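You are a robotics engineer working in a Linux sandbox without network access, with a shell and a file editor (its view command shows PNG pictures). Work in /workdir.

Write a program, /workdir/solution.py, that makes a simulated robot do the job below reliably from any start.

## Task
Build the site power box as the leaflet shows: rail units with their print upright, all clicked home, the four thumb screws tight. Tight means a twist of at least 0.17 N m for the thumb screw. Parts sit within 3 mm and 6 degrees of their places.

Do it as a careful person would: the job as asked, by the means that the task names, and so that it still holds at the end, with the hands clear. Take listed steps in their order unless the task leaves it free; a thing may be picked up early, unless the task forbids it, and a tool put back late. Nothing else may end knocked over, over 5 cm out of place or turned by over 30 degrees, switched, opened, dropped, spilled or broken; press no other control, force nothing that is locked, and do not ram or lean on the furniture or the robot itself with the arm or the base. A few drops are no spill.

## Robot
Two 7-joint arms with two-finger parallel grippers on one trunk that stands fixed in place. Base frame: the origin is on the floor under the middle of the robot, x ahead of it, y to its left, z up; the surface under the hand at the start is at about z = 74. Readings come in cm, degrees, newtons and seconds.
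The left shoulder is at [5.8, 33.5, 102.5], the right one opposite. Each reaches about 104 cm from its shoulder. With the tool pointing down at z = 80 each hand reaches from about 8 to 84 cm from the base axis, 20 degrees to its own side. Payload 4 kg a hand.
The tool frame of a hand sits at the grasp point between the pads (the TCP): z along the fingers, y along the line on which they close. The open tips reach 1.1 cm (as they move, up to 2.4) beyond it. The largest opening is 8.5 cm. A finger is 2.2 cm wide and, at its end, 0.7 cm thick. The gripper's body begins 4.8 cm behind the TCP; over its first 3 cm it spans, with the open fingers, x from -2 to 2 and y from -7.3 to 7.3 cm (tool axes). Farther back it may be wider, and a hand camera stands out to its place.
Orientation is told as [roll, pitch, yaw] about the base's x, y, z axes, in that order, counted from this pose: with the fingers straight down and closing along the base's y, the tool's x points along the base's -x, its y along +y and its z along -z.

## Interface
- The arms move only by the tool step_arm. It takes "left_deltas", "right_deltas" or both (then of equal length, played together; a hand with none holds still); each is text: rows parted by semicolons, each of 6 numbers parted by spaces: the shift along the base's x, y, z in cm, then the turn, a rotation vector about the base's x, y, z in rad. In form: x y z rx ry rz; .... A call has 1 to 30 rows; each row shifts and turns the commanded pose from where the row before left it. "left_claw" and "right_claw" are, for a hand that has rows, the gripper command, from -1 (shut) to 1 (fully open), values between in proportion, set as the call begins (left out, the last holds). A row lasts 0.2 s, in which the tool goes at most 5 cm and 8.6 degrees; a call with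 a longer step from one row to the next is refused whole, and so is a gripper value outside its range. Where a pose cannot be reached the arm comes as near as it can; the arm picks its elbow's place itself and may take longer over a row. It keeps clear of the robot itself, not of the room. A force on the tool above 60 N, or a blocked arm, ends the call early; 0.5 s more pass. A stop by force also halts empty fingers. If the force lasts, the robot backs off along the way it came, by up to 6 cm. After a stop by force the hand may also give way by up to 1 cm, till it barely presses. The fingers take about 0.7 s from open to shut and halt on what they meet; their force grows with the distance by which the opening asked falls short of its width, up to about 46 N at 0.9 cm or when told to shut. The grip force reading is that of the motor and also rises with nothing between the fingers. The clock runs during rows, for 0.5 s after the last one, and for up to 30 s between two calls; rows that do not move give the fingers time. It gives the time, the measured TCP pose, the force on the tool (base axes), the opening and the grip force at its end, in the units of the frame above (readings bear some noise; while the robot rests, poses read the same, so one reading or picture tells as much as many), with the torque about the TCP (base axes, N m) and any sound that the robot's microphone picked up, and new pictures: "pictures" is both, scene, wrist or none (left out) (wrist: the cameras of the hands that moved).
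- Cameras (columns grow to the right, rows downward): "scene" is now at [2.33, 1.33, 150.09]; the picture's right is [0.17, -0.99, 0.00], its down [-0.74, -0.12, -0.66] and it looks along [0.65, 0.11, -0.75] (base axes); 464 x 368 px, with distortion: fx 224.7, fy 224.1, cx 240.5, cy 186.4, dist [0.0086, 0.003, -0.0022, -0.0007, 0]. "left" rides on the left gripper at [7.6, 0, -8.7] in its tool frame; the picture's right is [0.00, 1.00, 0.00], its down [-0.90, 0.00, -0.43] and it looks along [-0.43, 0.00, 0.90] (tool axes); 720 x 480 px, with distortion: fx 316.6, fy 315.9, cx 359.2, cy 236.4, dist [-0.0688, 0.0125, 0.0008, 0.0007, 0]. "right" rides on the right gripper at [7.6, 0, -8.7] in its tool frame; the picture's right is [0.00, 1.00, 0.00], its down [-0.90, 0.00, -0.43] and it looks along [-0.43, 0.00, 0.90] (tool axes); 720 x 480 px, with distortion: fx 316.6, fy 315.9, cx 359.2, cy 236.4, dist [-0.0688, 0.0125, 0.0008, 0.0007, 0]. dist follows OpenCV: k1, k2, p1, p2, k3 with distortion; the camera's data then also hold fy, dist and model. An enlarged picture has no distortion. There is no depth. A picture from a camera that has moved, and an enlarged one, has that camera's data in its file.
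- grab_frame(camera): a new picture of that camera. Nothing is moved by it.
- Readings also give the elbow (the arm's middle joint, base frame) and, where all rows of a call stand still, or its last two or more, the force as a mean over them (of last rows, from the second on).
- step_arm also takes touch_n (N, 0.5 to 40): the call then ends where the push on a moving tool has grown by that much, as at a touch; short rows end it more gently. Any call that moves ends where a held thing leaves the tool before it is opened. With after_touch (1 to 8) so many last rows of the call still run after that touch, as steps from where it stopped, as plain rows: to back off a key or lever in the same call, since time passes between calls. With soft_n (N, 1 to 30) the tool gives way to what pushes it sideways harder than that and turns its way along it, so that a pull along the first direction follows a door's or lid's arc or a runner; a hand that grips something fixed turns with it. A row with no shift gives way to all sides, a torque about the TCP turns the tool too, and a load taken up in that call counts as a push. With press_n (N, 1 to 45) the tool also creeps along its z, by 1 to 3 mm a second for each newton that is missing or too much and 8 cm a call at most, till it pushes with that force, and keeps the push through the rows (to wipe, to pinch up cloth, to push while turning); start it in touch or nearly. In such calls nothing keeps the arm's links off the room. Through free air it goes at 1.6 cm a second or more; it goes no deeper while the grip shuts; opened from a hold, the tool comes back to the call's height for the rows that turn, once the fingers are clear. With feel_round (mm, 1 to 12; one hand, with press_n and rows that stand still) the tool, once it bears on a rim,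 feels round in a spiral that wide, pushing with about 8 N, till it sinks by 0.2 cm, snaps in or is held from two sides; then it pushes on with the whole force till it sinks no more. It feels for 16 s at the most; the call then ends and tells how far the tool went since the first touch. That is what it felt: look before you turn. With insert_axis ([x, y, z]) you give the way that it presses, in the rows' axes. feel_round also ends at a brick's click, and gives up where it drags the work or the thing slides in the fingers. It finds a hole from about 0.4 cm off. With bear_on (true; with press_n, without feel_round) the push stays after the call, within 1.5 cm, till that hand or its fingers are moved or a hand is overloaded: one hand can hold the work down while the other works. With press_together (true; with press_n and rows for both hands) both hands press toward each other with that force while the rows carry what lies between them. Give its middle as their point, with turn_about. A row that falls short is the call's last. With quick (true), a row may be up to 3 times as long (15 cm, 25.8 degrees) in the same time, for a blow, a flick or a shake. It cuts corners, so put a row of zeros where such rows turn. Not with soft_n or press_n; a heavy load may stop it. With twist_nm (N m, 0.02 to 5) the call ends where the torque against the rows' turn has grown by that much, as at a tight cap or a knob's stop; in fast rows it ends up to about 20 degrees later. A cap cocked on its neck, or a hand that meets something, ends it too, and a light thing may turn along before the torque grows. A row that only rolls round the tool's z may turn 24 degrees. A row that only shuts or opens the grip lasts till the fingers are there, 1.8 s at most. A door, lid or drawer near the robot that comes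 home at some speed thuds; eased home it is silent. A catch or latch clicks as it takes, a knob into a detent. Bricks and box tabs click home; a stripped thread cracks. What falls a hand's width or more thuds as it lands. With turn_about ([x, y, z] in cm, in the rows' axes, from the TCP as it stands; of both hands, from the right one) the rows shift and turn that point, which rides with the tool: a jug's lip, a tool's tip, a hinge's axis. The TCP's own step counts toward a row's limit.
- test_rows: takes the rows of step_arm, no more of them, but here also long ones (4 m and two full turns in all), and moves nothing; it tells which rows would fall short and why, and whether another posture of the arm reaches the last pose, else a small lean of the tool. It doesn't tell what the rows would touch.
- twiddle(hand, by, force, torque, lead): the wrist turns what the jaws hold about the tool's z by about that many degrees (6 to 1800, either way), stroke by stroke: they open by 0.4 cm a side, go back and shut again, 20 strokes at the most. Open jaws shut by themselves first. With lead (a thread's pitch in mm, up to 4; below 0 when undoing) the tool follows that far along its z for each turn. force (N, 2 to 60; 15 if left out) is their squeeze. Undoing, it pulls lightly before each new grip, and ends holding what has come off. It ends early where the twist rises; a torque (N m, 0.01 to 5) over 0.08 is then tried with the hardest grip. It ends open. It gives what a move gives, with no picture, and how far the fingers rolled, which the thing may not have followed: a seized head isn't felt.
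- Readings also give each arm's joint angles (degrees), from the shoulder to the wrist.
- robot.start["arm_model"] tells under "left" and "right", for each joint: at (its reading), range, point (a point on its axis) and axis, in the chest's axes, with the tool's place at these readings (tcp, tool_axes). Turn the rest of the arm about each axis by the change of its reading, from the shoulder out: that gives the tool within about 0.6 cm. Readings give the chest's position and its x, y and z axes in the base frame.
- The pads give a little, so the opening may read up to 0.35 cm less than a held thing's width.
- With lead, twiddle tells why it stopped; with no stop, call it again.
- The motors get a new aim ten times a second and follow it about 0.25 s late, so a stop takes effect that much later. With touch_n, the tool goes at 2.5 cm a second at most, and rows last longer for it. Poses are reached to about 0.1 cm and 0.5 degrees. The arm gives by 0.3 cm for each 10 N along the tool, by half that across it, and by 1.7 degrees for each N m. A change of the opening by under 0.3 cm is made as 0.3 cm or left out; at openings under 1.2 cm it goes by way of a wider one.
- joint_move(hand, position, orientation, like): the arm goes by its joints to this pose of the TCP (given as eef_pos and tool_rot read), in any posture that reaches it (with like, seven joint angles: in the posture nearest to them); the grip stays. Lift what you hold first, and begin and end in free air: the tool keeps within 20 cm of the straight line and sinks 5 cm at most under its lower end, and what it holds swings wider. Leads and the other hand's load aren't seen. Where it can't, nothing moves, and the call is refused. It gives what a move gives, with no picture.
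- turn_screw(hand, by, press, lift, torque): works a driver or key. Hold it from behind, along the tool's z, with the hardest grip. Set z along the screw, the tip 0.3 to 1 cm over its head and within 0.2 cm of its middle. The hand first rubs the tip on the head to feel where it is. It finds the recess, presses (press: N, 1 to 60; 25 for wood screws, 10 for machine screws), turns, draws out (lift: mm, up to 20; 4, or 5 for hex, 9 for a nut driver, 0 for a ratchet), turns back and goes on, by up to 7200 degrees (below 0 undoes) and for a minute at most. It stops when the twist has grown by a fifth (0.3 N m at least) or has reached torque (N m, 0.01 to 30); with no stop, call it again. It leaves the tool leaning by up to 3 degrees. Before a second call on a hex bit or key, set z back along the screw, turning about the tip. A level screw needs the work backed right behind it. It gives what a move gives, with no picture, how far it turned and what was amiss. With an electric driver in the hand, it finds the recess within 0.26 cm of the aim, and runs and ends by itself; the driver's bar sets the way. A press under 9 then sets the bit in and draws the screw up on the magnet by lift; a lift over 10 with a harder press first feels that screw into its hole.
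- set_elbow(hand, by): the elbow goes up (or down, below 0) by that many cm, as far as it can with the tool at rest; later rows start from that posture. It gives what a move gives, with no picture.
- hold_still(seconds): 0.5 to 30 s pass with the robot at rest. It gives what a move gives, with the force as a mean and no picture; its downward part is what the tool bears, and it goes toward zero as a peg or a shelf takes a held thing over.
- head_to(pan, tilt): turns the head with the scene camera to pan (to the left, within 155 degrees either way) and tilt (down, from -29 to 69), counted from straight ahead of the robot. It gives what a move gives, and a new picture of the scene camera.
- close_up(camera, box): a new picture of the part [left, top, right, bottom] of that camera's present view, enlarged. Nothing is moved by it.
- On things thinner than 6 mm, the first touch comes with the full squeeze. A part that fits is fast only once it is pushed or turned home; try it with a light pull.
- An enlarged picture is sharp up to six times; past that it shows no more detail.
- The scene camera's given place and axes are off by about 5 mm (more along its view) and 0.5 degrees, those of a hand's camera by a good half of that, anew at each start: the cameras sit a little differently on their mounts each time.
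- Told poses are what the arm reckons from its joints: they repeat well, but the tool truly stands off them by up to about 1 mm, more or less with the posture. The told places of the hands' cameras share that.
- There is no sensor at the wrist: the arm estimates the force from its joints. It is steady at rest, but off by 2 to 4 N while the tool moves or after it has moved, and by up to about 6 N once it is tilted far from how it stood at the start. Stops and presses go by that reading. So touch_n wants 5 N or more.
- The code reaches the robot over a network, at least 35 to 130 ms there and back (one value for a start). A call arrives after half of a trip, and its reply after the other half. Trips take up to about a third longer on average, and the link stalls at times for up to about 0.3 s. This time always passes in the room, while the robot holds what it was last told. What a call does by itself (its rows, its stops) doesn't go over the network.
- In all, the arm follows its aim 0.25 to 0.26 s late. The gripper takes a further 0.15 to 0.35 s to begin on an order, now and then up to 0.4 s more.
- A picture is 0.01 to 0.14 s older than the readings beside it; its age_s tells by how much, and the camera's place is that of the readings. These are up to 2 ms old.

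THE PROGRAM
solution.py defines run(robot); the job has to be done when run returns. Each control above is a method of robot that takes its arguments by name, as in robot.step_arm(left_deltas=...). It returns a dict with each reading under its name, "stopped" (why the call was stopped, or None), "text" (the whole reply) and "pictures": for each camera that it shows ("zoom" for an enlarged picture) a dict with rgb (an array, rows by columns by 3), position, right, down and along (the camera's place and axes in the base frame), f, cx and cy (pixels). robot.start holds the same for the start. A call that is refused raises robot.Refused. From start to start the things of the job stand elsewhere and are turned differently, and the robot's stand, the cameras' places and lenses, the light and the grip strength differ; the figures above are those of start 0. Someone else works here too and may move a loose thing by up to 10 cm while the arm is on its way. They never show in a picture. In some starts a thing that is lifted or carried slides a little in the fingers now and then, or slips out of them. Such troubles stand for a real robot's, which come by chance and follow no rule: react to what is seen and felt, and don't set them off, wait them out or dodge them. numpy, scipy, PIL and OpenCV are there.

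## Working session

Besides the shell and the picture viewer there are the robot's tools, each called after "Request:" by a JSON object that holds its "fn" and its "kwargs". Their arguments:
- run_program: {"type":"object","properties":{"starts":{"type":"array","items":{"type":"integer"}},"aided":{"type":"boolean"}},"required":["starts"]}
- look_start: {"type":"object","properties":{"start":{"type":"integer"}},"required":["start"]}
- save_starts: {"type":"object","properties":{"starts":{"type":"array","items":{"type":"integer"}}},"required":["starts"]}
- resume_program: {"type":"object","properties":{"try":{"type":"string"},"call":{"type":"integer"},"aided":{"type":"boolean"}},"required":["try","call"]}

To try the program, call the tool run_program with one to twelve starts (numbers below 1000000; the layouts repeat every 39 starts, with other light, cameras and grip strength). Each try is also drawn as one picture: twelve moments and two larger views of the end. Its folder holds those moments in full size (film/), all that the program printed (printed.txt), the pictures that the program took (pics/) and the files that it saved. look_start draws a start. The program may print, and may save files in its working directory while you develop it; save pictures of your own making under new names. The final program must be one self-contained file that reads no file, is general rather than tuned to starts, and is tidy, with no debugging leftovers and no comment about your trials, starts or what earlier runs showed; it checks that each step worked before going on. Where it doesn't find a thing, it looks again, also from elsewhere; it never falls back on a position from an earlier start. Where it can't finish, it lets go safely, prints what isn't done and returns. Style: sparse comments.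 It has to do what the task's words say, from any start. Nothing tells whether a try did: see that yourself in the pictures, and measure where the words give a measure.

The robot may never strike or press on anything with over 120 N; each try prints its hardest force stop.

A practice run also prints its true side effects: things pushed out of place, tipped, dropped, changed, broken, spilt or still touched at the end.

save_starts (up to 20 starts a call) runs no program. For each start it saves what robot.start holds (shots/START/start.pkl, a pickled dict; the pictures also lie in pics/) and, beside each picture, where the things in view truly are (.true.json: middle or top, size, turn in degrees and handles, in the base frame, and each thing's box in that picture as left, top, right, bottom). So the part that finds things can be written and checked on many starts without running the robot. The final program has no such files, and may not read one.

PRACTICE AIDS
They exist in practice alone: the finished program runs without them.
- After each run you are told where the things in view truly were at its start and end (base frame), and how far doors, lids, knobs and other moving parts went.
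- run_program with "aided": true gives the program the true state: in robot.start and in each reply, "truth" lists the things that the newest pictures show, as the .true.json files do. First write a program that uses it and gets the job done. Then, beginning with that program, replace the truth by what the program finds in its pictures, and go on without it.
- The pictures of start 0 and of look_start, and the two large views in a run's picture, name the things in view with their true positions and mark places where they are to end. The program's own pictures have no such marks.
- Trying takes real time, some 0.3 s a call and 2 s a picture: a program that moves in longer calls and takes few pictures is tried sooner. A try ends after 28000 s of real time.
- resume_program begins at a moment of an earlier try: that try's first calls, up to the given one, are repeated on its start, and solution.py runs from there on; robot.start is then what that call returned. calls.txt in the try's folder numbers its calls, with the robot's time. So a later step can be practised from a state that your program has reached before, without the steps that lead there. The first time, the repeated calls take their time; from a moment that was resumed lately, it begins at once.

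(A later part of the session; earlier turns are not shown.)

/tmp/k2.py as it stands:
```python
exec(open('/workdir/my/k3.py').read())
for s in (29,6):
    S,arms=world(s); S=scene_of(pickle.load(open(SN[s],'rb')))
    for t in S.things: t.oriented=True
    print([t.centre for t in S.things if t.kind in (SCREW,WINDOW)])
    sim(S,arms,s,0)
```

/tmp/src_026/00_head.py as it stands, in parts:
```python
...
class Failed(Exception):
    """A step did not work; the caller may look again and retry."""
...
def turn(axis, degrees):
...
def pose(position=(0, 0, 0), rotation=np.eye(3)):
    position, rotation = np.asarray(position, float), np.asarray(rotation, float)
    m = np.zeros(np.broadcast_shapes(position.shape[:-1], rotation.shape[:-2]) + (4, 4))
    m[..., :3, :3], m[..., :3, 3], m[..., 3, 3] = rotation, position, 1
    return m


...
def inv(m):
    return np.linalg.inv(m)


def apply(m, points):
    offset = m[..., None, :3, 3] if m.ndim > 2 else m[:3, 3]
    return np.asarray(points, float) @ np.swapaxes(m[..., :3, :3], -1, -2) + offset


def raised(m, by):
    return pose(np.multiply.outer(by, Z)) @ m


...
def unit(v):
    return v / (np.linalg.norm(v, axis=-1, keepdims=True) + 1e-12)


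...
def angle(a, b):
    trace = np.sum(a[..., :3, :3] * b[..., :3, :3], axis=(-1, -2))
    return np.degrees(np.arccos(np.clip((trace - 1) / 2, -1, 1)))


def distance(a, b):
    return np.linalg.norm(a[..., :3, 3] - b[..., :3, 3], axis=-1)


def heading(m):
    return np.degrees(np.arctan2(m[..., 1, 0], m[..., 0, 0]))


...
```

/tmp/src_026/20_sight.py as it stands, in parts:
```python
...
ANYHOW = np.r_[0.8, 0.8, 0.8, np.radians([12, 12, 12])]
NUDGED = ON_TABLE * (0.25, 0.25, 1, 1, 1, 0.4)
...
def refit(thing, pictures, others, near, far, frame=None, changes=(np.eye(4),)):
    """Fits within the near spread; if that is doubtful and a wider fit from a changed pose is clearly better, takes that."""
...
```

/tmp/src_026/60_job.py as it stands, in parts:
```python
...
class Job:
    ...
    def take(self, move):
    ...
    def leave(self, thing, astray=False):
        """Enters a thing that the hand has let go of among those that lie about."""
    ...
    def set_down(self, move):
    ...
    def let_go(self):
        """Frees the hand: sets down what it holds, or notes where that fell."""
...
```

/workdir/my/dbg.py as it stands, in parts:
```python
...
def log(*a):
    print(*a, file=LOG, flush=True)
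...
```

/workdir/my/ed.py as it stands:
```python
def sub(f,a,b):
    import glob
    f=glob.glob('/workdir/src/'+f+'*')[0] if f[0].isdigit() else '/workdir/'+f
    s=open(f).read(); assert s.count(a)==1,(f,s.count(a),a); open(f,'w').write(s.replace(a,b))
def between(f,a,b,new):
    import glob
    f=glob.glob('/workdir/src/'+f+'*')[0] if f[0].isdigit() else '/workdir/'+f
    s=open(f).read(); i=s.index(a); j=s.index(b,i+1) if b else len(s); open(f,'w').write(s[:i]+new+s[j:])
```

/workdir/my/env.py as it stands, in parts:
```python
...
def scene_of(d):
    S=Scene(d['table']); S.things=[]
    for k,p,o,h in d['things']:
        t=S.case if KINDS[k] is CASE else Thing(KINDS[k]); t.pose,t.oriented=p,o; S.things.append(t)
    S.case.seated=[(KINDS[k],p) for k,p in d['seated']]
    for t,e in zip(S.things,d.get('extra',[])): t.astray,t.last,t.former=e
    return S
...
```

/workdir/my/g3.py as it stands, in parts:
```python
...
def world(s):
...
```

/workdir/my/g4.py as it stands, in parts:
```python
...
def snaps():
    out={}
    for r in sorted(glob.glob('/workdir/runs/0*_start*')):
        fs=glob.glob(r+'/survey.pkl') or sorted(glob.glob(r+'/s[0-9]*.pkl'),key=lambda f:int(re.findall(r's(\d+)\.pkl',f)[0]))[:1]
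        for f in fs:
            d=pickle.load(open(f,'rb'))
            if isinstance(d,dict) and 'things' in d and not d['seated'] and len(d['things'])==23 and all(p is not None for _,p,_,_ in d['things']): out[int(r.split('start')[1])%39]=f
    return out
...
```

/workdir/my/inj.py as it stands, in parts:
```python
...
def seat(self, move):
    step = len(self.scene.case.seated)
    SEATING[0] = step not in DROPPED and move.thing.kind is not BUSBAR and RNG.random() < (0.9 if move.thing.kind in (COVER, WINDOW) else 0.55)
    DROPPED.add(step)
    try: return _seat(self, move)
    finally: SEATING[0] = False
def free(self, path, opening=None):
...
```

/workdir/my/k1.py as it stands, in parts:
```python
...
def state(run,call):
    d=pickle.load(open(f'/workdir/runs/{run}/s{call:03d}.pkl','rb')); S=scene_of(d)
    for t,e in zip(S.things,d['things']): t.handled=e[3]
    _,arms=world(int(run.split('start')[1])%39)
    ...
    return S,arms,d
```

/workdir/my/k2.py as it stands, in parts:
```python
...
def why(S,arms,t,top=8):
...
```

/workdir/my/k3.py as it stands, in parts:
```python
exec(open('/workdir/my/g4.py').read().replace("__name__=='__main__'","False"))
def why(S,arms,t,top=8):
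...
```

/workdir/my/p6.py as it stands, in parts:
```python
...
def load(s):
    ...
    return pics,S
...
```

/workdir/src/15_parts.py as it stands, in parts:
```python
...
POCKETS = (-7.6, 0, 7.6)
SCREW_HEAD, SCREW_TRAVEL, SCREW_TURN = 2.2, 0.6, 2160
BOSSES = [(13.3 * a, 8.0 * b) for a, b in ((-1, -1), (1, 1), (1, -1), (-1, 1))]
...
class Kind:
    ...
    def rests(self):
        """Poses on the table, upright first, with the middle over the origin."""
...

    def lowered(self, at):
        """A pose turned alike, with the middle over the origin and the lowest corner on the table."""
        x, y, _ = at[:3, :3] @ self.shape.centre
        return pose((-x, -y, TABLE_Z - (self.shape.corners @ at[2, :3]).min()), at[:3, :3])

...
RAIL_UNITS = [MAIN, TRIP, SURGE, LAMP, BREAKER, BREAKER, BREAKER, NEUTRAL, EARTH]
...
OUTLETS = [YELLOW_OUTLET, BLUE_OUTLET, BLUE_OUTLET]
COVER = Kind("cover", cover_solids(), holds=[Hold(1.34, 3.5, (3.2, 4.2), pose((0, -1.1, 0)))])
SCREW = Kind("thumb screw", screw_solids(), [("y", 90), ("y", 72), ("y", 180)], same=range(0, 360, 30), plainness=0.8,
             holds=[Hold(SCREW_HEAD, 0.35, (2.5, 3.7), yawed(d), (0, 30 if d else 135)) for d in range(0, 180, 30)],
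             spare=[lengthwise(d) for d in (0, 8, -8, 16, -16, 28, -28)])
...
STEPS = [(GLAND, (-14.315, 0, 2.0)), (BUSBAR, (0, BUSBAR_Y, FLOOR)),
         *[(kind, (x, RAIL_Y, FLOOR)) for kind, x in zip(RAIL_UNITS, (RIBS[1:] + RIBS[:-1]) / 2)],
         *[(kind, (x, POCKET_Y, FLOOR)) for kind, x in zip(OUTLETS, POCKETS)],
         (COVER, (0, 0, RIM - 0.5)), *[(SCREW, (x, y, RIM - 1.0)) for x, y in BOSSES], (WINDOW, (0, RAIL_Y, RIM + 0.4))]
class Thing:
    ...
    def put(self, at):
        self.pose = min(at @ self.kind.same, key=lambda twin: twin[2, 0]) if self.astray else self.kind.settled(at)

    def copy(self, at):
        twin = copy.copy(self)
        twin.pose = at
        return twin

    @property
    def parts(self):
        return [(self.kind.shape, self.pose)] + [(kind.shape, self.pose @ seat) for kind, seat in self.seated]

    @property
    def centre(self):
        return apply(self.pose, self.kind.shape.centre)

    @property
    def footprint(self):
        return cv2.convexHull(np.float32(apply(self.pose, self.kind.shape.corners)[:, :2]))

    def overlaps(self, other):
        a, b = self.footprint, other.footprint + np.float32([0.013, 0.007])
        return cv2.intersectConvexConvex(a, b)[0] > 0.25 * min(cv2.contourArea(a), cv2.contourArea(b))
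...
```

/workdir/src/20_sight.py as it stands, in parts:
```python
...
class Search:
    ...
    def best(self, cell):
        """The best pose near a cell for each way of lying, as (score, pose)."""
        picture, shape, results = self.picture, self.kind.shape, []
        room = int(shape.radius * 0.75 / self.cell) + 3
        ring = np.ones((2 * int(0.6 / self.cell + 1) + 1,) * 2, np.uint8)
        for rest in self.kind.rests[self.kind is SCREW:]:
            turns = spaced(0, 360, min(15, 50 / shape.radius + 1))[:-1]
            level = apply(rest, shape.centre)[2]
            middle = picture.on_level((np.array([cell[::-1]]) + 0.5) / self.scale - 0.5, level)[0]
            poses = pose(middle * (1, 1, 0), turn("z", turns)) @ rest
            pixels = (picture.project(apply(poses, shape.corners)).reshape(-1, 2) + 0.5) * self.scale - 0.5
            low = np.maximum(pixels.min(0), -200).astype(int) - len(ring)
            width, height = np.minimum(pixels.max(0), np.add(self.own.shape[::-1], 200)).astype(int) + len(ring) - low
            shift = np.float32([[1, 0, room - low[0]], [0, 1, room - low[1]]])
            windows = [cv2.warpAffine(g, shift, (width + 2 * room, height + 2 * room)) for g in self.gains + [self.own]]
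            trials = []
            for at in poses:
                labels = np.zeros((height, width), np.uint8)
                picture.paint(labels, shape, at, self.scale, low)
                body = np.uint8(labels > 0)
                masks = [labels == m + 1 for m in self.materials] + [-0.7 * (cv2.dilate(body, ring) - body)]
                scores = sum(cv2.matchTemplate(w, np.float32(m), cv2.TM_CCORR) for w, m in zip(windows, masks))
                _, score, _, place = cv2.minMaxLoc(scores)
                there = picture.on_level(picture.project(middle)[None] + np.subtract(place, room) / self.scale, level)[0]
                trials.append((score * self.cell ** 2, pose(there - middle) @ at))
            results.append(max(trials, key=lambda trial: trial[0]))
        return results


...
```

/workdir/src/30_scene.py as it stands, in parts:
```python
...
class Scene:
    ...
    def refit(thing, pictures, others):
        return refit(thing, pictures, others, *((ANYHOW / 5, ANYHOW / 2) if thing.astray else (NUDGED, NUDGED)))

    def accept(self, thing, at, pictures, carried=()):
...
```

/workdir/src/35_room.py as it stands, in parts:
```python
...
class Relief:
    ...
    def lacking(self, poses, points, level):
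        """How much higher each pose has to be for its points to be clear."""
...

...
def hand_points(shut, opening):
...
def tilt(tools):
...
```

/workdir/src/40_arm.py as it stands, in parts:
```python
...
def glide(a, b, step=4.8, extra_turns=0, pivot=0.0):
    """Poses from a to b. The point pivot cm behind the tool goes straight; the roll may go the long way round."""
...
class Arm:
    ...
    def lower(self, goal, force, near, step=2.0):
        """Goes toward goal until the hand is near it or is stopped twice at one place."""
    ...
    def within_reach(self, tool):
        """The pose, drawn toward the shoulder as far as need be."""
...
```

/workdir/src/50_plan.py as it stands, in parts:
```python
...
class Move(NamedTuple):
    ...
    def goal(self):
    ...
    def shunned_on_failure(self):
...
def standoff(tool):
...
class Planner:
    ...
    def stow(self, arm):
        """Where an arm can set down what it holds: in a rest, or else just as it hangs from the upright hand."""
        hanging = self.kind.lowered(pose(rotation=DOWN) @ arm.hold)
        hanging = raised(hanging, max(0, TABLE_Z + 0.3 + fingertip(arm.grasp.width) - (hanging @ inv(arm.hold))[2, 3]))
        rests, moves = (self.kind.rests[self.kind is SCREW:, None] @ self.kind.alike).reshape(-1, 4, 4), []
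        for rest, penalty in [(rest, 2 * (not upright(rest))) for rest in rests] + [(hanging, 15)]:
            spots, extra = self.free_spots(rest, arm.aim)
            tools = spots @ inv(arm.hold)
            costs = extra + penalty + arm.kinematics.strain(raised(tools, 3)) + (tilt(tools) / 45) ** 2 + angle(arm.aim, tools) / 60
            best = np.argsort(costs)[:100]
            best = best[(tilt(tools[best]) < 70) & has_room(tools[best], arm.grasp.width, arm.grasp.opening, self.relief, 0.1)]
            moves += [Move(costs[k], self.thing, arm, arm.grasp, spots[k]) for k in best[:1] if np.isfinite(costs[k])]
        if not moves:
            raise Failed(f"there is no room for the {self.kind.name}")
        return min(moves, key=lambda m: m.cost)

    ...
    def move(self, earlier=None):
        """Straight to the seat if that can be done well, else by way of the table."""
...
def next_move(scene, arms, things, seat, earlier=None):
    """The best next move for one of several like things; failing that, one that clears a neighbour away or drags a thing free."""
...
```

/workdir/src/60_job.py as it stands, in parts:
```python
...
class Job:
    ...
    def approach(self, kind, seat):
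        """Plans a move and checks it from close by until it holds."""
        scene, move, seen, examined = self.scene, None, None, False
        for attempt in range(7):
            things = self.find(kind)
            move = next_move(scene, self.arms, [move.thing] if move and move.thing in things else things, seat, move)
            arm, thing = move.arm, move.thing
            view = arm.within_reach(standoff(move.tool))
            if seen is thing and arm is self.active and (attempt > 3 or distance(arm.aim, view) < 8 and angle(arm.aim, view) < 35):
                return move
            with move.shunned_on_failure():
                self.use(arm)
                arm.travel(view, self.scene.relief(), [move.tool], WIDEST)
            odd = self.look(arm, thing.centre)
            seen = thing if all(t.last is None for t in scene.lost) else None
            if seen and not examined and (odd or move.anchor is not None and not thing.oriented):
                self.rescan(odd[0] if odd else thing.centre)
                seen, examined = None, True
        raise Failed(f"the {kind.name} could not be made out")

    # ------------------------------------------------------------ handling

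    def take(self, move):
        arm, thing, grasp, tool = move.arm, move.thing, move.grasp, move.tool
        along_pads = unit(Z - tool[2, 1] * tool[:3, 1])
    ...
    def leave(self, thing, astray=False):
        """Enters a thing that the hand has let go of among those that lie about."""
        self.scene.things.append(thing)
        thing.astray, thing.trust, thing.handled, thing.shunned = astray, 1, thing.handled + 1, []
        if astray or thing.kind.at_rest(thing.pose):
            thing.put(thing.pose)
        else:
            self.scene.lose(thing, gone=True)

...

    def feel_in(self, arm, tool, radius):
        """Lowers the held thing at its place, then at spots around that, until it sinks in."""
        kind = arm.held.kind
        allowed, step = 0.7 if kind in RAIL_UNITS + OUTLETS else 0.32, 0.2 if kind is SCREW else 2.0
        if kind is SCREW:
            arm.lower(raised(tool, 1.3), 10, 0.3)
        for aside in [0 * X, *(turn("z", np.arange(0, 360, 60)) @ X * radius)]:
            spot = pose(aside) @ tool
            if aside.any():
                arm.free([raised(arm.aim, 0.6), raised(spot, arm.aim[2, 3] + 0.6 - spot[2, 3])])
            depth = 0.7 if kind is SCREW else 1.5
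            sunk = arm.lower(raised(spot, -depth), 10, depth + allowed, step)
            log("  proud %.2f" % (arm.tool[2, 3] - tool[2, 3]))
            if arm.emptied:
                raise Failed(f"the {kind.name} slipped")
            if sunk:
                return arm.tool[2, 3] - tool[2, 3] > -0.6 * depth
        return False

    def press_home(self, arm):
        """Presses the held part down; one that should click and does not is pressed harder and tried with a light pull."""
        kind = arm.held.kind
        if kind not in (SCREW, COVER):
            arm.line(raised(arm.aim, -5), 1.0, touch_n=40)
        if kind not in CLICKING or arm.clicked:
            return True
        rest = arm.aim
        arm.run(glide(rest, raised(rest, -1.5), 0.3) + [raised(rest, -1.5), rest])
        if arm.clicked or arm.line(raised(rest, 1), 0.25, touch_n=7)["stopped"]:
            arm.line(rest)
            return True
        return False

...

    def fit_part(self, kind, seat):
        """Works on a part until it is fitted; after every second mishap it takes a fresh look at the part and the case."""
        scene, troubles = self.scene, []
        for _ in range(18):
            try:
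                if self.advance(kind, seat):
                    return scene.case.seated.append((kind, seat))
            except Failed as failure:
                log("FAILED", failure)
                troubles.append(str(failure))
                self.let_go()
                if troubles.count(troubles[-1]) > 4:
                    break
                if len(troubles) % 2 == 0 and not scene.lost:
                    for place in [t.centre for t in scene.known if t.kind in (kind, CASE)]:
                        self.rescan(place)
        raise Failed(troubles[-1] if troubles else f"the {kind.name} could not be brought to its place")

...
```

```bash
cd /workdir && cat my/build.sh my/dbg.py my/e1.py my/ed.py my/k1.py my/k2.py my/g4.py my/env.py; cat my/e6.py | head -30
```

```text
cd /workdir; cat src/*.py "$@" > solution.py; python -c "import ast;ast.parse(open('solution.py').read())"


# ======== DEBUG
import time, pickle, traceback, os, re
LOG = open("log.txt", "w")
def log(*a):
    print(*a, file=LOG, flush=True)
def fmt(m):
    return "%s t%.0f h%.0f" % (np.round(m[:3, 3], 2), np.degrees(np.arccos(min(1, abs(m[2, 2])))), heading(m))
def diff(a, b):
    d = inv(a) @ b
    return "%s %s" % (np.round(d[:3, 3], 2), np.round(np.degrees(rotvec(d[:3, :3])), 1))
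NCALL, TRUTH, JOB = [0], [None], [None]
_call = Arm.call
def call(self, control, **arguments):
    if control == "joint_move": log("  joints", self.reading("joint angles"), "like", arguments.get("like"), np.round(arguments["position"]), np.round(arguments["orientation"]))
    reply = _call(self, control, **arguments)
    NCALL[0] += 1
    if reply.get("truth"): TRUTH[0] = reply["truth"]
    opts = {k: (v.count(";") + 1 if isinstance(v, str) else np.round(v, 2).tolist()) for k, v in arguments.items() if k not in ("hand", "camera", "box")}
    extra = [l for l in reply["text"].split("\n") if not re.match(r"(left|right|chest|head|time_s)[_ :]", l) and l.strip() and l != reply["stopped"]]
    if control != "close_up":
        log("#%d %.0fs %s %s" % (NCALL[0], reply["time_s"], control[:5], " ".join("%s=%s" % (k.replace("left_", "L").replace("right_", "R"), v) for k, v in opts.items())),
            "| %s t%.0f F%s g%.2f" % (self.tool[:3, 3].round(2), tilt(self.tool), self.reading("wrist_force").round(0), self.gap),
            "STOP " + re.sub(r"stopped in row|\(\w+ hand\)|; the commanded pose now lies on the row's line, as far along as the tool got", "", reply["stopped"]).replace("the force on the tool changed by as much as was asked", "touch") if reply["stopped"] else "", " / ".join(extra)[:VERBOSE])
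    return reply
VERBOSE = 400
Arm.call = call
def draw(p, things, name):
    im = p.rgb.copy()
    for t in things:
        if not p.shows(t.centre, -250): continue
        e = Edges(t, [q for o in things if o is not t for q in o.parts], p, .2)
        if not e.count: continue
        near = (e.weights * np.exp(-(e.offsets / max(.06 / e.pixel, 1.3)) ** 2 / 2)).max(1)
        for u, n, c in zip(p.project(e.points), near, e.crease):
            cv2.circle(im, tuple((u * 16).round().astype(int)), 12, (0, 255, 255) if c else (255, 0, 255) if n > .15 else (255, 255, 0) if n > .04 else (255, 0, 0), -1, cv2.LINE_AA, 4)
    cv2.imwrite(name, im[..., ::-1], [1, 88])
_picture = Arm.picture
LAST = [None]
def picture(self, box, shadow=0.25):
    p = LAST[0] = _picture(self, box, shadow)
    p.call = NCALL[0]
    d = dict(png=cv2.imencode(".png", p.rgb)[1], told=p.told, f=p.focal, cx=p.middle[0], cy=p.middle[1], tool=self.tool, gap=self.gap, shadow=shadow, arm=self.name,
             held=self.held and KINDS.index(self.held.kind), hold=self.hold, planned=self.held and inv(self.grasp.tool), truth=TRUTH[0], snap=snapshot(JOB[0]))
    pickle.dump(d, open("p%03d.pkl" % NCALL[0], "wb"))
    return LAST[0]
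Arm.picture = picture
def truth_error(t):
    if not TRUTH[0] or t.kind in (SCREW, WINDOW, STRIP, LEAFLET): return ""
    d = min([q for q in TRUTH[0] if t.kind.name.split()[0] in q["name"]] or TRUTH[0], key=lambda q: np.linalg.norm(q["centre"] - t.centre))
    return "e%s" % np.round(t.centre - d["centre"], 1)
_look = Job.look
def look(self, arm, focus, *a):
    for t in self.scene.known: t.merit = None
    before, hold = {t: t.pose for t in self.scene.known}, arm.hold
    r = _look(self, arm, focus, *a)
    draw(LAST[0], self.scene.known + ([arm.held] if arm.held else []), "v%03d.jpg" % NCALL[0])
    log("  look v%03d" % NCALL[0], "odd", [o.round() for o in r], "; ".join("%s %.2f %s" % (t.kind.name[:6], t.merit, "LOST" if t.pose is None else "d%.2f%s %s" % (np.linalg.norm(t.centre - apply(p, t.kind.shape.centre)), "o" * t.oriented, truth_error(t))) for t, p in before.items() if t.merit is not None))
    if arm.held: log("  hold %.2f" % arm.held.merit, np.round(apply(arm.hold, arm.held.kind.shape.centre) - apply(hold, arm.held.kind.shape.centre), 2), np.round(np.degrees(rotvec(arm.hold[:3, :3] @ hold[:3, :3].T)), 1), truth_error(arm.held))
    return r
Job.look = look
_take = Job.take
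def take(self, move):
    log("TAKE", move.thing.kind.name, move.arm.name, "cost %.1f w%.1f tilt %.0f/%.0f" % (move.cost, move.grasp.width, tilt(move.tool), -1 if move.place is None else tilt(move.goal @ move.grasp.tool)), fmt(move.thing.pose), "astray" * move.thing.astray, "->", "seat" if move.anchor else "any" if move.place is None else fmt(move.goal))
    return _take(self, move)
Job.take = take
_drag = Job.drag
def drag(self, move):
    log("NOTE DRAG", move.thing.kind.name, move.arm.name, "t%.0f" % tilt(move.tool), fmt(move.thing.pose), "->", fmt(move.goal)); _drag(self, move)
Job.drag = drag
_init = Job.__init__
def init(self, robot):
    _init(self, robot); JOB[0] = self
Job.__init__ = init
_search, _lose = Scene.search, Scene.lose
def search(self, *a, **k):
    before = self.lost; _search(self, *a, **k)
    if 0 < len(before) < 8 and len(self.lost) < len(before): log("NOTE search@%d" % NCALL[0], " ".join("%s:%s" % (t.kind.name[:5], "-" if t.pose is None else "%.2f%s" % (t.merit, t.centre.round().astype(int))) for t in before))
_hunt, _recheck = Scene.hunt, Scene.recheck
def hunt(self, thing, pictures, around):
    t0 = time.process_time(); _hunt(self, thing, pictures, around)
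    log("NOTE hunt@%d %s %.2f/%.2f" % (NCALL[0], thing.kind.name[:5], thing.merit, thing.score), "-" if thing.pose is None else "%s z%s%s %s" % (thing.centre.round(1), thing.pose[2, :3].round(1), "A" * thing.astray, truth_error(thing)), "%.0fs" % (time.process_time() - t0))
    pickle.dump(dict(kind=KINDS.index(thing.kind), around=around, calls=[p.call for p in pictures], pose=thing.pose), open("h%03d.pkl" % NCALL[0], "wb"))
    for p in pictures: draw(p, self.known, "v%03d.jpg" % p.call)
def recheck(self, pictures):
    before = self.lost; _recheck(self, pictures)
    for t in before:
        if t.pose is not None: log("NOTE back@%d %s %.2f" % (NCALL[0], t.kind.name[:5], t.merit))
Scene.hunt, Scene.recheck = hunt, recheck
def lose(self, thing, gone=False):
    log("NOTE lost@%d %s %.2f" % (NCALL[0], thing.kind.name[:5], getattr(thing, "merit", None) or 0)); _lose(self, thing, gone)
Scene.search, Scene.lose = search, lose
_survey = Job.survey
def survey(self):
    _survey(self)
    log("SURVEY lost", [t.kind.name for t in self.scene.lost], "; ".join("%s %.2f%s %s" % (t.kind.name[:6], t.merit, "o" * t.oriented, np.round(t.centre).astype(int)) for t in self.scene.known))
    for a in self.arms: log(" cam", a.camera.gain.round(2), diff(np.eye(4), a.camera.correction))
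Job.survey = survey
KINDS = [CASE, LEAFLET, STRIP] + [k for k, _ in STEPS]
def snapshot(job):
    s = job.scene
    return dict(table=s.table, active=job.active.name, seated=[(KINDS.index(k), p) for k, p in s.case.seated],
                things=[(KINDS.index(t.kind), t.pose, t.oriented, t.handled) for t in s.things], extra=[(t.astray, t.last, t.former) for t in s.things],
                joints=[a.reading("joint angles") for a in job.arms], arms=[(a.camera.correction, a.camera.gain, a.mount, a.aim, a.opening) for a in job.arms], call=NCALL[0])
_advance = Job.advance
def advance(self, kind, seat):
    pickle.dump(snapshot(self), open("s%03d.pkl" % NCALL[0], "wb"))
    log("== %s at call %d cpu %.0f real %.0f" % (kind.name, NCALL[0], time.process_time(), time.time() - T0))
    return _advance(self, kind, seat)
Job.advance = advance
T0 = time.time()
def restore(robot, path):
    d = pickle.load(open(path, "rb"))
    first = pickle.load(open("/workdir/shots/0/start.pkl", "rb"))
    class R:
        start = {**first, **{k: v for k, v in robot.start.items() if k != "pictures"}}
        def __getattr__(self, k): return getattr(robot, k)
    job = Job(R())
    job.scene = Scene(d["table"]); job.scene.things = []
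    for k, p, o, h in d["things"]:
        t = job.scene.case if KINDS[k] is CASE else Thing(KINDS[k])
        t.pose, t.oriented, t.handled = p, o, h
        job.scene.things.append(t)
    for t, e in zip(job.scene.things, d.get("extra", [])): t.astray, t.last, t.former = e
    job.scene.case.seated = [(KINDS[k], p) for k, p in d["seated"]]
    for a, v in zip(job.arms, d["arms"]): a.camera.correction, a.camera.gain, a.mount, a.aim, a.opening = v
    job.active = job.arms[HANDS.index(d["active"])]
    NCALL[0] = d["call"]
    return job
def guarded(f):
    try: f()
    except Exception:
        log(traceback.format_exc()); print(traceback.format_exc().strip().split("\n")[-1])
    print("calls", NCALL[0], "cpu %.0f real %.0f" % (time.process_time(), time.time() - T0))
_run = run
def run(robot):
    guarded(lambda: _run(robot))
    job = JOB[0]
    def f():
        c = job.scene.case
        if c.pose is not None:
            p = job.overlook(c.centre, 30); draw(p, job.scene.known, 'end.jpg'); cv2.imwrite('end_raw.jpg', p.rgb[..., ::-1])
        job.park(job.active)
    guarded(f)
def sub(f,a,b):
    import glob
    f=glob.glob('/workdir/src/'+f+'*')[0] if f[0].isdigit() else '/workdir/'+f
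    s=open(f).read(); assert s.count(a)==1,(f,s.count(a),a); open(f,'w').write(s.replace(a,b))
def between(f,a,b,new):
    import glob
    f=glob.glob('/workdir/src/'+f+'*')[0] if f[0].isdigit() else '/workdir/'+f
    s=open(f).read(); i=s.index(a); j=s.index(b,i+1) if b else len(s); open(f,'w').write(s[:i]+new+s[j:])
import sys
ARGS=sys.argv[1:]
exec(open('/workdir/my/g3.py').read().replace("__name__=='__main__'","False"))
np.set_printoptions(suppress=True,linewidth=200,precision=1)
def state(run,call):
    d=pickle.load(open(f'/workdir/runs/{run}/s{call:03d}.pkl','rb')); S=scene_of(d)
    for t,e in zip(S.things,d['things']): t.handled=e[3]
    _,arms=world(int(run.split('start')[1])%39)
    for a,v,j in zip(arms,d['arms'],d['joints']):
        a.camera.correction,a.camera.gain,a.mount,a.aim,a.opening=v; a.readings[a.name+'_joint angles']=j; a.readings[a.name+'_finger_gap']=8.5
    return S,arms,d
exec(open('/workdir/my/k1.py').read())
def why(S,arms,t,top=8):
    G=grasps_of(t.kind,True); R=S.relief(t); rows=[]
    lift=R.lacking(t.pose,bulk_points(t.kind),3)+1
    print(t.kind.name,t.centre,'local',apply(inv(S.case.pose),t.centre),'h',round(heading(t.pose@pose(rotation=turn('y',-90)))),'lift',lift)
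    T=t.pose@G.tools; ok=(tilt(T)<76)&(np.abs(T[:,2,1])<.2)
    for f in np.unique(G.families[ok]):
        k=np.flatnonzero(G.families==f); k=k[G.openings[k]==G.openings[k].min()]
        room=np.array([R.lacking(T[k],pts,l) for l,pts in enumerate(hand_points(G.widths[k[0]],G.openings[k[0]]))]).T; i=room.max(1).argmin()
        st=[np.max([a.kinematics.strain(raised(T[k[i]],h)) for h in (0,lift)]) for a in arms]; st0=[a.kinematics.strain(T[k[i]]) for a in arms]
        rows.append((max(room[i].max(),0)+3*(min(st)>99),'w%.1f t%.0f z%s x%s lack %s strain %s %s'%(G.widths[k[0]],tilt(T[k[i]]),T[k[i],:3,2],T[k[i],:3,0],room[i].round(2).tolist(),np.array(st0),np.array(st))))
    for _,r in sorted(rows)[:top]: print('  ',r)
import sys,re
exec(open('/workdir/my/k1.py').read())
def snaps():
    out={}
    for r in sorted(glob.glob('/workdir/runs/0*_start*')):
        fs=glob.glob(r+'/survey.pkl') or sorted(glob.glob(r+'/s[0-9]*.pkl'),key=lambda f:int(re.findall(r's(\d+)\.pkl',f)[0]))[:1]
        for f in fs:
            d=pickle.load(open(f,'rb'))
            if isinstance(d,dict) and 'things' in d and not d['seated'] and len(d['things'])==23 and all(p is not None for _,p,_,_ in d['things']): out[int(r.split('start')[1])%39]=f
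    return out
if __name__=='__main__':
    SN=snaps()
    if not ARGS: print(sorted(SN), 'missing',[s for s in range(39) if s not in SN], 'lab',[s for s in range(39) if os.path.exists(f'/workdir/my/lab{s}.pkl')])
    for s in map(int,ARGS):
        S,arms=world(s)
        if s in SN: S=scene_of(pickle.load(open(SN[s],'rb')))
        for t in S.things: t.oriented=True
        sim(S,arms,s,20)
import glob,json,pickle,time,os
from PIL import Image
exec(''.join(open(f).read() for f in sorted(glob.glob('/workdir/src/*.py'))))
def truth(s):
    T={}
    for f in glob.glob(f'/workdir/shots/{s%39}/pics/*.true.json'):
        d=json.load(open(f))
        for t in (d if isinstance(d,list) else d['things']): T[t['name'],tuple(t['centre'])]=t
    return list(T.values())
MOUNT=pose([7.6,0,-8.7],np.array([[0,1,0],[-.9026,0,-.4305],[-.4305,0,.9026]]).T)
def loadpic(f,cam,gap=8.5):
    d=json.load(open(f+'.json')); d['rgb']=np.array(Image.open(f+'.png').convert('RGB'))
    return Picture(d,cam,camera_pose(d)@inv(MOUNT),gap)
def overlay(p,things,others=[]):
    im=p.rgb.copy()
    for t in things:
        e=Edges(t,[q for o in things if o is not t for q in o.parts]+others,p,.2)
        if not e.count: continue
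        near=(e.weights*np.exp(-(e.offsets/max(.06/e.pixel,1.3))**2/2)).max(1)
        for u,n,c in zip(p.project(e.points),near,e.crease): cv2.circle(im,tuple((u*16).round().astype(int)),12,(0,255,255) if c else (255,0,255) if n>.15 else (255,0,0) if n>.04 else (0,0,0),-1,cv2.LINE_AA,4)
    return im
def show(ims,cols=2,f='/workdir/my/m.png',k=1):
    ims=[cv2.resize(i,(int(720*k),int(482*k)),interpolation=cv2.INTER_AREA) for i in ims]; ims+= [ims[0]*0]*(-len(ims)%cols)
    Image.fromarray(np.vstack([np.hstack(ims[i:i+cols]) for i in range(0,len(ims),cols)])).save(f)
def loadsurvey(run,n=6):
    z=sorted(glob.glob(f'/workdir/runs/{run}/pics/*_zoom.png'))[:2*n]; cams=[Camera(),Camera()]
    pics=[loadpic(f[:-4],cams[i//n]) for i,f in enumerate(z)]
    for i,c in enumerate(cams): c.balance(pics[n*i:n*i+n])
    return pics,cams
KINDS=[CASE,LEAFLET,STRIP]+[k for k,_ in STEPS]
def loadscene(f,cams=None):
    d=pickle.load(open(f,'rb')); S=Scene(d['table']); S.things=[]
    for k,p,o,h in d['things']:
        t=S.case if KINDS[k] is CASE else Thing(KINDS[k]); t.pose,t.oriented=p,o; S.things.append(t)
    S.case.seated=[(KINDS[k],p) for k,p in d['seated']]
    if cams:
        for c,a in zip(cams[::-1],d['arms']): c.correction,c.gain=a[:2]
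    return S
def crop(p,t,others,r,sz=300,dots=True):
    c=p.project(t.centre); M=np.float32([[sz/2/r,0,sz/2-c[0]*sz/2/r],[0,sz/2/r,sz/2-c[1]*sz/2/r]]); im=cv2.warpAffine(p.rgb,M,(sz,sz),flags=cv2.INTER_CUBIC)
    e=Edges(t,others,p,.3)
    if e.count and dots:
        near=(e.weights*np.exp(-(e.offsets/max(.1/e.pixel,1.3))**2/2)).max(1)
        for u,n,cr in zip(p.project(e.points)@M[:,:2].T+M[:,2],near,e.crease): cv2.circle(im,tuple((u*16).round().astype(int)),22,(0,255,255) if cr else (255,0,255) if n>.2 else (255,255,0) if n>.08 else (255,0,0),-1,cv2.LINE_AA,4)
    return im
def tile(ims,cols):
    ims=ims+[ims[0]*0]*(-len(ims)%cols); Image.fromarray(np.vstack([np.hstack(ims[i:i+cols]) for i in range(0,len(ims),cols)])).save('/workdir/my/m.png')
def scene_of(d):
    S=Scene(d['table']); S.things=[]
    for k,p,o,h in d['things']:
        t=S.case if KINDS[k] is CASE else Thing(KINDS[k]); t.pose,t.oriented=p,o; S.things.append(t)
    S.case.seated=[(KINDS[k],p) for k,p in d['seated']]
    for t,e in zip(S.things,d.get('extra',[])): t.astray,t.last,t.former=e
    return S
def loaddump(f):
    d=pickle.load(open(f,'rb')); c=Camera(); c.correction,c.gain=d['snap']['arms'][HANDS.index(d['arm'])][:2]; T=d['told']
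    p=Picture(dict(rgb=cv2.imdecode(d['png'],1),position=T[:3,3],right=T[:3,0],down=T[:3,1],along=T[:3,2],f=d['f'],cx=d['cx'],cy=d['cy']),c,d['tool'],d['gap'],d['shadow'])
    return p,scene_of(d['snap']),d
SHORT = 0.15
CASES = [("026_start78", 97), ("026_start78", 74), ("026_start72", 26), ("026_start77", 774), ("026_start59", 865)]
def pick(robot):
    import glob
    for r in glob.glob("/workdir/runs/026_*"):
        for l in open(r + "/calls.txt"):
            w = l.split()
            p = "%s/s%03d.pkl" % (r, int(w[0])) if w and w[0].isdigit() else ""
            if p and abs(float(w[1]) - robot.start["time_s"]) < 0.3 and os.path.exists(p):
                d = pickle.load(open(p, "rb"))
                if np.abs(np.array(d["joints"][0]) - robot.start["left_joint angles"]).max() < 1 and np.abs(np.array(d["joints"][1]) - robot.start["right_joint angles"]).max() < 1: return p
_grip = Arm.grip
def run(robot):
    def f():
        p = pick(robot); print(p)
        job = restore(robot, p)
        kind, place = STEPS[len(job.scene.case.seated)]
        _t = Job.take
        def take(self, move):
            Arm.grip = lambda a, o: _grip(a, o or move.grasp.width - SHORT)
            try: _t(self, move)
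            finally: Arm.grip = _grip
            print("gap", move.arm.gap, "force", move.arm.reading("grasp_force"))
        Job.take = take
        try: job.advance(kind, pose(place))
        except Failed as e:
            a = job.active; print(e, a.tool[:3, 3], a.gap, a.reading("grasp_force"))
            r = robot.hold_still(seconds=2); print(r["text"][-200:], r[a.name + "_grasp_force"], r[a.name + "_finger_gap"])
            a.grip(0); job.let_go(); 
            for t in job.scene.lost: job.rescan(t.last, [t]); print(t.kind.name, None if t.pose is None else t.centre)
```

```bash
cd /workdir && cat > /tmp/e.py <<'EOF'
from ed import *
sub('15','''[("y", 90), ("y", 72), ("y", 180)], same''','''[("y", 90), ("y", 180), ("y", 72)], same''')
sub('15','''    def lowered(self, at):
''','''    @property
    def usual_rests(self):
        """A screw does not stand on its tip, and seldom lies tipped down onto it."""
        return self.rests[1:3] if self is SCREW else self.rests

    def lowered(self, at):
''')
sub('20','self.kind.rests[self.kind is SCREW:]:','self.kind.usual_rests:')
sub('50','(self.kind.rests[self.kind is SCREW:, None] @','(self.kind.usual_rests[:, None] @')
sub('30','''        return refit(thing, pictures, others, *((ANYHOW / 5, ANYHOW / 2) if thing.astray else (NUDGED, NUDGED)))
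''','''        if thing.astray:
            return refit(thing, pictures, others, ANYHOW / 5, ANYHOW / 2)
        merit = refit(thing, pictures, others, NUDGED, NUDGED)
        if thing.kind is SCREW and abs(thing.pose[2, 2]) < 0.5:
            tipping = inv(SCREW.rests[1]) @ SCREW.rests[3]
            rival = thing.copy(thing.pose @ (tipping if thing.pose[2, 2] < 0.15 else inv(tipping)))
            if (better := refit(rival, pictures, others, NUDGED, NUDGED)) > merit + 0.1:
                thing.pose, merit = rival.pose, better
        return merit
''')
sub('60','''            arm, thing = move.arm, move.thing
            view = arm.within_reach(standoff(move.tool))
''','''            arm, thing, view, before = move.arm, move.thing, move.viewpoint, move.thing.pose
''')
sub('60','''                seen, examined = None, True
''','''                seen, examined = None, True
            elif seen and attempt > 1 and distance(before, thing.pose) < 0.3 and angle(before, thing.pose) < 4:
                return move
''')
sub('60','''        thing.astray, thing.trust, thing.handled, thing.shunned = astray, 1, thing.handled + 1, []
''','''        thing.astray, thing.trust, thing.handled = astray, 1, thing.handled + 1
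''')
between('60','''        with move.shunned_on_failure():
            self.take(move)''','''    def fit_part''','''        with move.shunned_on_failure():
            self.take(move)
            if move.place is None:
                self.let_go()
            elif move.anchor is None:
                self.set_down(move)
            else:
                self.seat(move)
        if move.anchor is not None and kind is SCREW:
            move.thing.pose = move.goal
            self.leave(move.thing, astray=True)
        return move.anchor is not None and kind is not SCREW

''')
between('60','''    def feel_in(''','''    def press_home''','''    def gauge(self, arm, tool):
        """Touches the cover beside the hole with the screw's tip; returns the tool's pose at the hole, corrected by what was felt."""
        case, relief = self.scene.case.pose, self.scene.relief()
        inward = -np.sign(apply(inv(case), (tool @ arm.hold)[:3, 3]))
        spots = pose(np.array([(1.1, 0, 0), (0.8, 0.8, 0), (0, 1.1, 0)]) * inward @ case[:3, :3].T) @ raised(tool, SCREW_SINK)
        spot = spots[np.argmin(relief.lacking(spots, np.vstack(hand_points(SCREW_HEAD, SCREW_HEAD)[:2]), 1))]
        arm.free(glide(arm.aim, raised(spot, arm.aim[2, 3] - spot[2, 3])))
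        arm.lower(raised(spot, 0.9), 10, 0.3)
        arm.lower(raised(spot, -1.0), 10, 0, 0.15)
        error = arm.tool[2, 3] - spot[2, 3]
        log("  gauge %.2f" % error)
        if arm.emptied or abs(error) > 0.85:
            raise Failed("the thumb screw has slid in the fingers")
        return raised(tool, error)

    def feel_in(self, arm, tool, radius):
        """Lowers the held thing at its place, then at spots around that, until it sinks in."""
        kind = arm.held.kind
        allowed, depth, step, stretch = 0.7 if kind in RAIL_UNITS + OUTLETS else 0.32, 1.5, 2.0, 1
        if kind is SCREW:
            tool, allowed, depth, step, stretch = self.gauge(arm, tool), 0.18, 0.7, 0.15, 2
        across = unit(tool[:3, 1] * (1, 1, 0))
        ring = turn("z", [0, 180, 60, 240, 120, 300])[:, :2, 0] @ [stretch * np.cross(across, Z), across]
        for aside in [0 * X, *(radius * ring)]:
            spot = pose(aside) @ tool
            if aside.any() or kind is SCREW:
                arm.free([raised(arm.aim, 0.6), raised(spot, arm.aim[2, 3] + 0.6 - spot[2, 3])])
            sunk = arm.lower(raised(spot, -depth), 10, depth + allowed, step)
            log("  proud %.2f" % (arm.tool[2, 3] - tool[2, 3]))
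            if arm.emptied:
                raise Failed(f"the {kind.name} slipped")
            if sunk:
                return arm.tool[2, 3] - tool[2, 3] > -0.6 * depth
        return False

''')
sub('15','SCREW_HEAD, SCREW_TRAVEL, SCREW_TURN = 2.2, 0.6, 2160','SCREW_HEAD, SCREW_SINK, SCREW_TRAVEL, SCREW_TURN = 2.2, 0.8, 0.6, 2160')
EOF
PYTHONPATH=/workdir/my python /tmp/e.py; grep -n "bold\|hubs" my/g3.py my/k3.py my/e5.py my/inj.py; cat my/g3.py my/inj.py
```

```text
import sys
exec(open('/workdir/my/env.py').read())
NAMES={'power box case':CASE,'power box cover':COVER,'copper busbar':BUSBAR,'cable gland':GLAND,'yellow site outlet':YELLOW_OUTLET,'blue site outlet':BLUE_OUTLET,**{k.name:k for k in RAIL_UNITS}}
class Rob: pass
def world(s):
    r=Rob(); r.start=pickle.load(open(f'/workdir/shots/{s}/start.pkl','rb')); rd=dict(r.start); arms=[Arm(r,h,rd) for h in HANDS]
    S=Scene(table_middle(r.start['pictures']['scene']))
    if os.path.exists(f'/workdir/my/lab{s}.pkl'):
        for t,(n,p) in zip(S.things,pickle.load(open(f'/workdir/my/lab{s}.pkl','rb'))):
            if t.kind in (LEAFLET,STRIP,SCREW,WINDOW): t.pose=p
    else:
        S.things[1].pose=pose([S.table[0]+12,S.table[1],74],turn('z',-90)); S.things[2].pose=pose([S.table[0]-23,S.table[1]-2,74],turn('z',90))
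    for d in truth(s):
        k=NAMES[d['name']]; t=next((t for t in S.lost if t.kind is k),None)
        if t: t.pose=pose(np.array(d['centre'])*(1,1,0),turn('z',d['yaw']+180*(d['tilt']>0 and k in OUTLETS)))@k.rests[int(d['tilt']>0)]; t.oriented=True
    return S,arms
def sim(S,arms,s,limit=16):
    out=[]; t0=time.time(); n=0
    for kind,place in STEPS:
        seat=pose(place); o=kind.name[:4]+':'; worst=0
        for tries in range(6):
            things=[t for t in S.known if t.kind is kind]
            if not things: break
            try: m=next_move(S,arms,things,raised(seat,.6*(kind is SCREW)))
            except Failed as e: o+='FAIL%s'%things[0].centre.round(); S.things.remove(things[0]); worst=99; break
            n+=1; worst=max(worst,m.cost,20*(m.thing.kind is not kind))
            o+='%s%s%.0f/%.0f%s(%.0f)'%('*'*(m.thing.kind is not kind),m.arm.name[0],tilt(m.tool),tilt(m.goal@m.grasp.tool),'W'*int(m.grasp.width>7)+'L'*int(not upright(m.goal)),m.cost)
            m.arm.aim=raised(m.goal@m.grasp.tool,8); m.thing.pose=m.goal; m.thing.handled+=1
            if m.anchor is S.case: S.things.remove(m.thing); break
        else: o+='LOOP'; worst=99
        if kind is SCREW:
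            try: a,st=best_stroke(S,arms,None,seat); o+='t%.0f'%tilt(st[0])
            except Failed: o+='NOSTROKE'; worst=99
        S.case.seated.append((kind,seat))
        if worst>limit: out.append(o)
    print(s,S.case.pose[:2,3].round(),'n',n,'t%.0f'%(time.time()-t0),' '.join(out),flush=True)
if __name__=='__main__':
  for s in map(int,sys.argv[1:]): sim(*world(s),s,20)
RNG, DROPPED, SEATING = np.random.default_rng(int(time.time() * 1000) % 100000), set(), [False]
_free, _seat = Arm.free, Job.seat
def seat(self, move):
    step = len(self.scene.case.seated)
    SEATING[0] = step not in DROPPED and move.thing.kind is not BUSBAR and RNG.random() < (0.9 if move.thing.kind in (COVER, WINDOW) else 0.55)
    DROPPED.add(step)
    try: return _seat(self, move)
    finally: SEATING[0] = False
def free(self, path, opening=None):
    if SEATING[0] and self.held and len(path) > 3:
        case = JOB[0].scene.case
        local = apply(inv(case.pose), np.array([apply(at @ self.hold, self.held.kind.shape.centre) for at in path]))
        over = np.flatnonzero((np.abs(local[:, 0]) < 17) & (np.abs(local[:, 1]) < 12))
        if len(over):
            SEATING[0] = False
            k = max(1, RNG.choice(over) - 1) if RNG.random() < .7 else len(path)
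            log("NOTE INJECT %d/%d" % (k, len(path)))
            self.run(path[:k]); self.run((path[k:] + path[-1:] * 4)[:4], opening=min(WIDEST, self.gap + 1.5))
            self.line(raised(self.aim, 6)); self.grip(0.0)
            raise Failed("injected drop")
    return _free(self, path, opening)
Arm.free, Job.seat = free, seat
```

```bash
cd /workdir && cat > /tmp/c1.py <<'EOF'
exec(open('/workdir/my/k1.py').read())
for run,call in (('026_start160',759),('026_start72',797)):
    S,arms,d=state(run,call)
    kind,place=STEPS[len(S.case.seated)]
    things=[t for t in S.known if t.kind is kind]
    t0=time.time()
    try:
        m=next_move(S,arms,things,raised(pose(place),.6*(kind is SCREW)))
        print(run,kind.name,m.thing.kind.name,m.arm.name,'cost %.1f w %.1f tilt %.0f/%.0f'%(m.cost,m.grasp.width,tilt(m.tool),tilt(m.goal@m.grasp.tool)),m.thing.centre,m.goal[:3,3],m.anchor is not None,'%.0fs'%(time.time()-t0), 'view tilt',tilt(m.viewpoint).round())
    except Failed as e: print(run,e)
EOF
python /tmp/c1.py; (python my/g4.py $(seq 0 2 38) > /tmp/g4a.txt 2>&1 &) ; python my/g4.py $(seq 1 2 37) > /tmp/g4b.txt 2>&1; sleep 20; cat /tmp/g4a.txt /tmp/g4b.txt | cut -c1-260
```

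```text
026_start160 thumb screw thumb screw left cost 8.4 w 4.0 tilt 8/8 [54.8 18.2 75.1] [60.3 35.7 75.1] False 9s view tilt 8.0
026_start72 thumb screw thumb screw right cost 5.0 w 2.2 tilt 30/60 [76.3 -6.1 75.1] [68.1 23.3 79. ] True 0s view tilt 0.0
Still running in the background as job /tmp/bash_jobs.1000/b53c7558fb74 (pid 11839).
```

```bash
cd /workdir && sleep 30; cat /tmp/g4a.txt /tmp/g4b.txt | cut -c1-200; pgrep -f g4.py
```

```text
0 [70. 15.] n 36 t179 
2 [56. -3.] n 31 t24 
4 [65. 15.] n 40 t59 
6 [64. -3.] n 36 t38 
8 [54. 15.] n 40 t34 
10 [60.  2.] n 31 t15 
12 [65. -8.] n 32 t15 
14 [50. 12.] n 35 t25 
16 [59. 23.] n 34 t34 thum:FAIL[99.  0. 75.]t0
18 [60.  5.] n 36 t26 
20 [66. 11.] n 37 t37 
22 [54. -1.] n 36 t26 
24 [55.  0.] n 37 t36 
26 [55.  5.] n 34 t22 
28 [50. 17.] n 35 t24 
30 [63. -3.] n 43 t40 thum:*l0/0(8)*l0/0(5)*l0/0(5)*l0/0(5)*l0/0(5)*l0/0(5)LOOPt0
32 [61. 17.] n 36 t26 
34 [55. -0.] n 37 t30 
36 [61.  5.] n 38 t26 
38 [70. -5.] n 38 t32 supp:r30/60W(21)r30/30(6)
1 [58.  7.] n 34 t181 
3 [63. 14.] n 35 t32 
5 [65. 10.] n 35 t36 
7 [57. -3.] n 37 t37 
9 [61. 10.] n 33 t20 
11 [60. -5.] n 37 t43 
13 [60. 10.] n 35 t29 
15 [55. 10.] n 35 t27 
17 [65.  0.] n 36 t51 
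19 [53.  6.] n 33 t23 
21 [59. -7.] n 39 t38 
23 [69. 12.] n 34 t41 
25 [55.  5.] n 39 t31 
27 [58.  8.] n 31 t14 
29 [50.  5.] n 40 t75 thum:FAIL[63.  6. 75.]t0
31 [65. 10.] n 38 t51 
33 [60. 10.] n 38 t32 
35 [65.  0.] n 37 t19 
37 [69.  9.] n 35 t26 
```

```bash
cd /workdir && cat > /tmp/c2.py <<'EOF'
import sys
sys.argv=sys.argv[:1]
exec(open('/workdir/my/g4.py').read().replace("__name__=='__main__'","False",1).split("if False")[0])
exec('def why'+open('/workdir/my/k2.py').read().split('def why')[1])
SN=snaps(); print(SN[30])
S,arms=world(30); S=scene_of(pickle.load(open(SN[30],'rb')))
for t in S.things: t.oriented=True
for kind,place in STEPS[:15]:
    S.things.remove(next(t for t in S.known if t.kind is kind)); S.case.seated.append((kind,pose(place)))
print(S.table,S.case.pose[:3,3],heading(S.case.pose))
for t in S.known: print(t.kind.name,t.centre,heading(t.pose))
for kind,place in STEPS[15:19]:
    seat=pose(place)
    for tries in range(4):
        things=[t for t in S.known if t.kind is kind]
        m=next_move(S,arms,things,raised(seat,.6))
        print(m.thing.kind.name,m.thing.centre,'->',m.goal[:3,3],m.arm.name,'%.1f'%m.cost,m.grasp.width,tilt(m.tool).round(),m.anchor is not None)
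        m.arm.aim=raised(m.goal@m.grasp.tool,8); m.thing.pose=m.goal; m.thing.handled+=1
        if m.anchor is S.case: S.things.remove(m.thing); break
    else:
        for t in things: why(S,arms,t)
    S.case.seated.append((kind,seat))
EOF
python /tmp/c2.py
```

```text
/workdir/runs/024_start108/survey.pkl
[74.1 -5.1] [63.5 -2.5 74. ] -90.23703285727204
case [63.5 -2.5 76.7] -90.23703285727204
leaflet [95.  -4.9 87.3] -89.99322534175576
screw holder [50.9 -6.9 74.8] 90.12502774366135
thumb screw [43.2 10.7 75.1] 175.74865422963612
thumb screw [58.1 17.1 75.1] -113.47183169077994
thumb screw [50.4 12.9 75.1] 52.881172199268754
thumb screw [ 40.8 -24.6  75.1] 27.589550502359142
window [50.3 29.2 75.2] 83.33941420251236
thumb screw [43.2 10.7 75.1] -> [55.5 10.8 79. ] right 5.1 2.2 30.0 True
thumb screw [58.1 17.1 75.1] -> [59.3 15.7 75.1] left 7.2 2.2 15.0 False
thumb screw [60.1 17.4 75.1] -> [ 71.4 -15.8  79. ] left 4.4 2.2 30.0 True
thumb screw [ 40.8 -24.6  75.1] -> [ 55.4 -15.8  79. ] right 8.5 2.2 45.0 True
window [50.3 29.2 75.2] -> [60.1 34.9 74. ] left 7.9 5.4 0.0 False
window [60.1 34.9 75.2] -> [60.1 34.9 74. ] left 5.5 5.4 0.0 False
window [60.1 34.9 75.2] -> [60.1 34.9 74. ] left 5.5 5.4 0.0 False
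window [60.1 34.9 75.2] -> [60.1 34.9 74. ] left 5.5 5.4 0.0 False
thumb screw [50.4 12.9 75.1] local [-15.4 -13.1   1.1] h 53 lift 8.800003051757812
   w3.8 t0 z[-0. -0. -1.] x[ 0.8 -0.6 -0. ] lack [-0.67, -4.1, -1.63] strain [0.  0.2] [0.  0.2]
   w3.8 t0 z[-0. -0. -1.] x[-0.8  0.6 -0. ] lack [-0.67, -4.1, -1.84] strain [0.4 0.2] [0.7 0.2]
   w3.8 t15 z[ 0.2 -0.2 -1. ] x[ 0.8 -0.6  0.3] lack [-0.54, -3.71, -3.09] strain [0.7 0.7] [0.7 0.7]
   w3.8 t15 z[ 0.2 -0.2 -1. ] x[-0.8  0.6 -0.3] lack [-0.54, -3.71, -3.03] strain [0.7 0.7] [0.7 0.7]
   w3.8 t15 z[-0.2  0.2 -1. ] x[-0.8  0.6  0.3] lack [-0.54, -1.52, -0.24] strain [1.1 0. ] [1.2 0. ]
   w3.8 t23 z[ 0.3 -0.2 -0.9] x[ 0.7 -0.6  0.4] lack [-0.4, -3.35, -4.14] strain [2.5 1.1] [2.5 1.1]
   w3.8 t23 z[ 0.3 -0.2 -0.9] x[-0.7  0.6 -0.4] lack [-0.4, -3.35, -5.64] strain [2.5 1.1] [2.5 1.1]
   w3.8 t30 z[ 0.4 -0.3 -0.9] x[ 0.7 -0.5  0.5] lack [-0.27, -2.94, -5.49] strain [4.5 1.5] [4.5 1.5]
```

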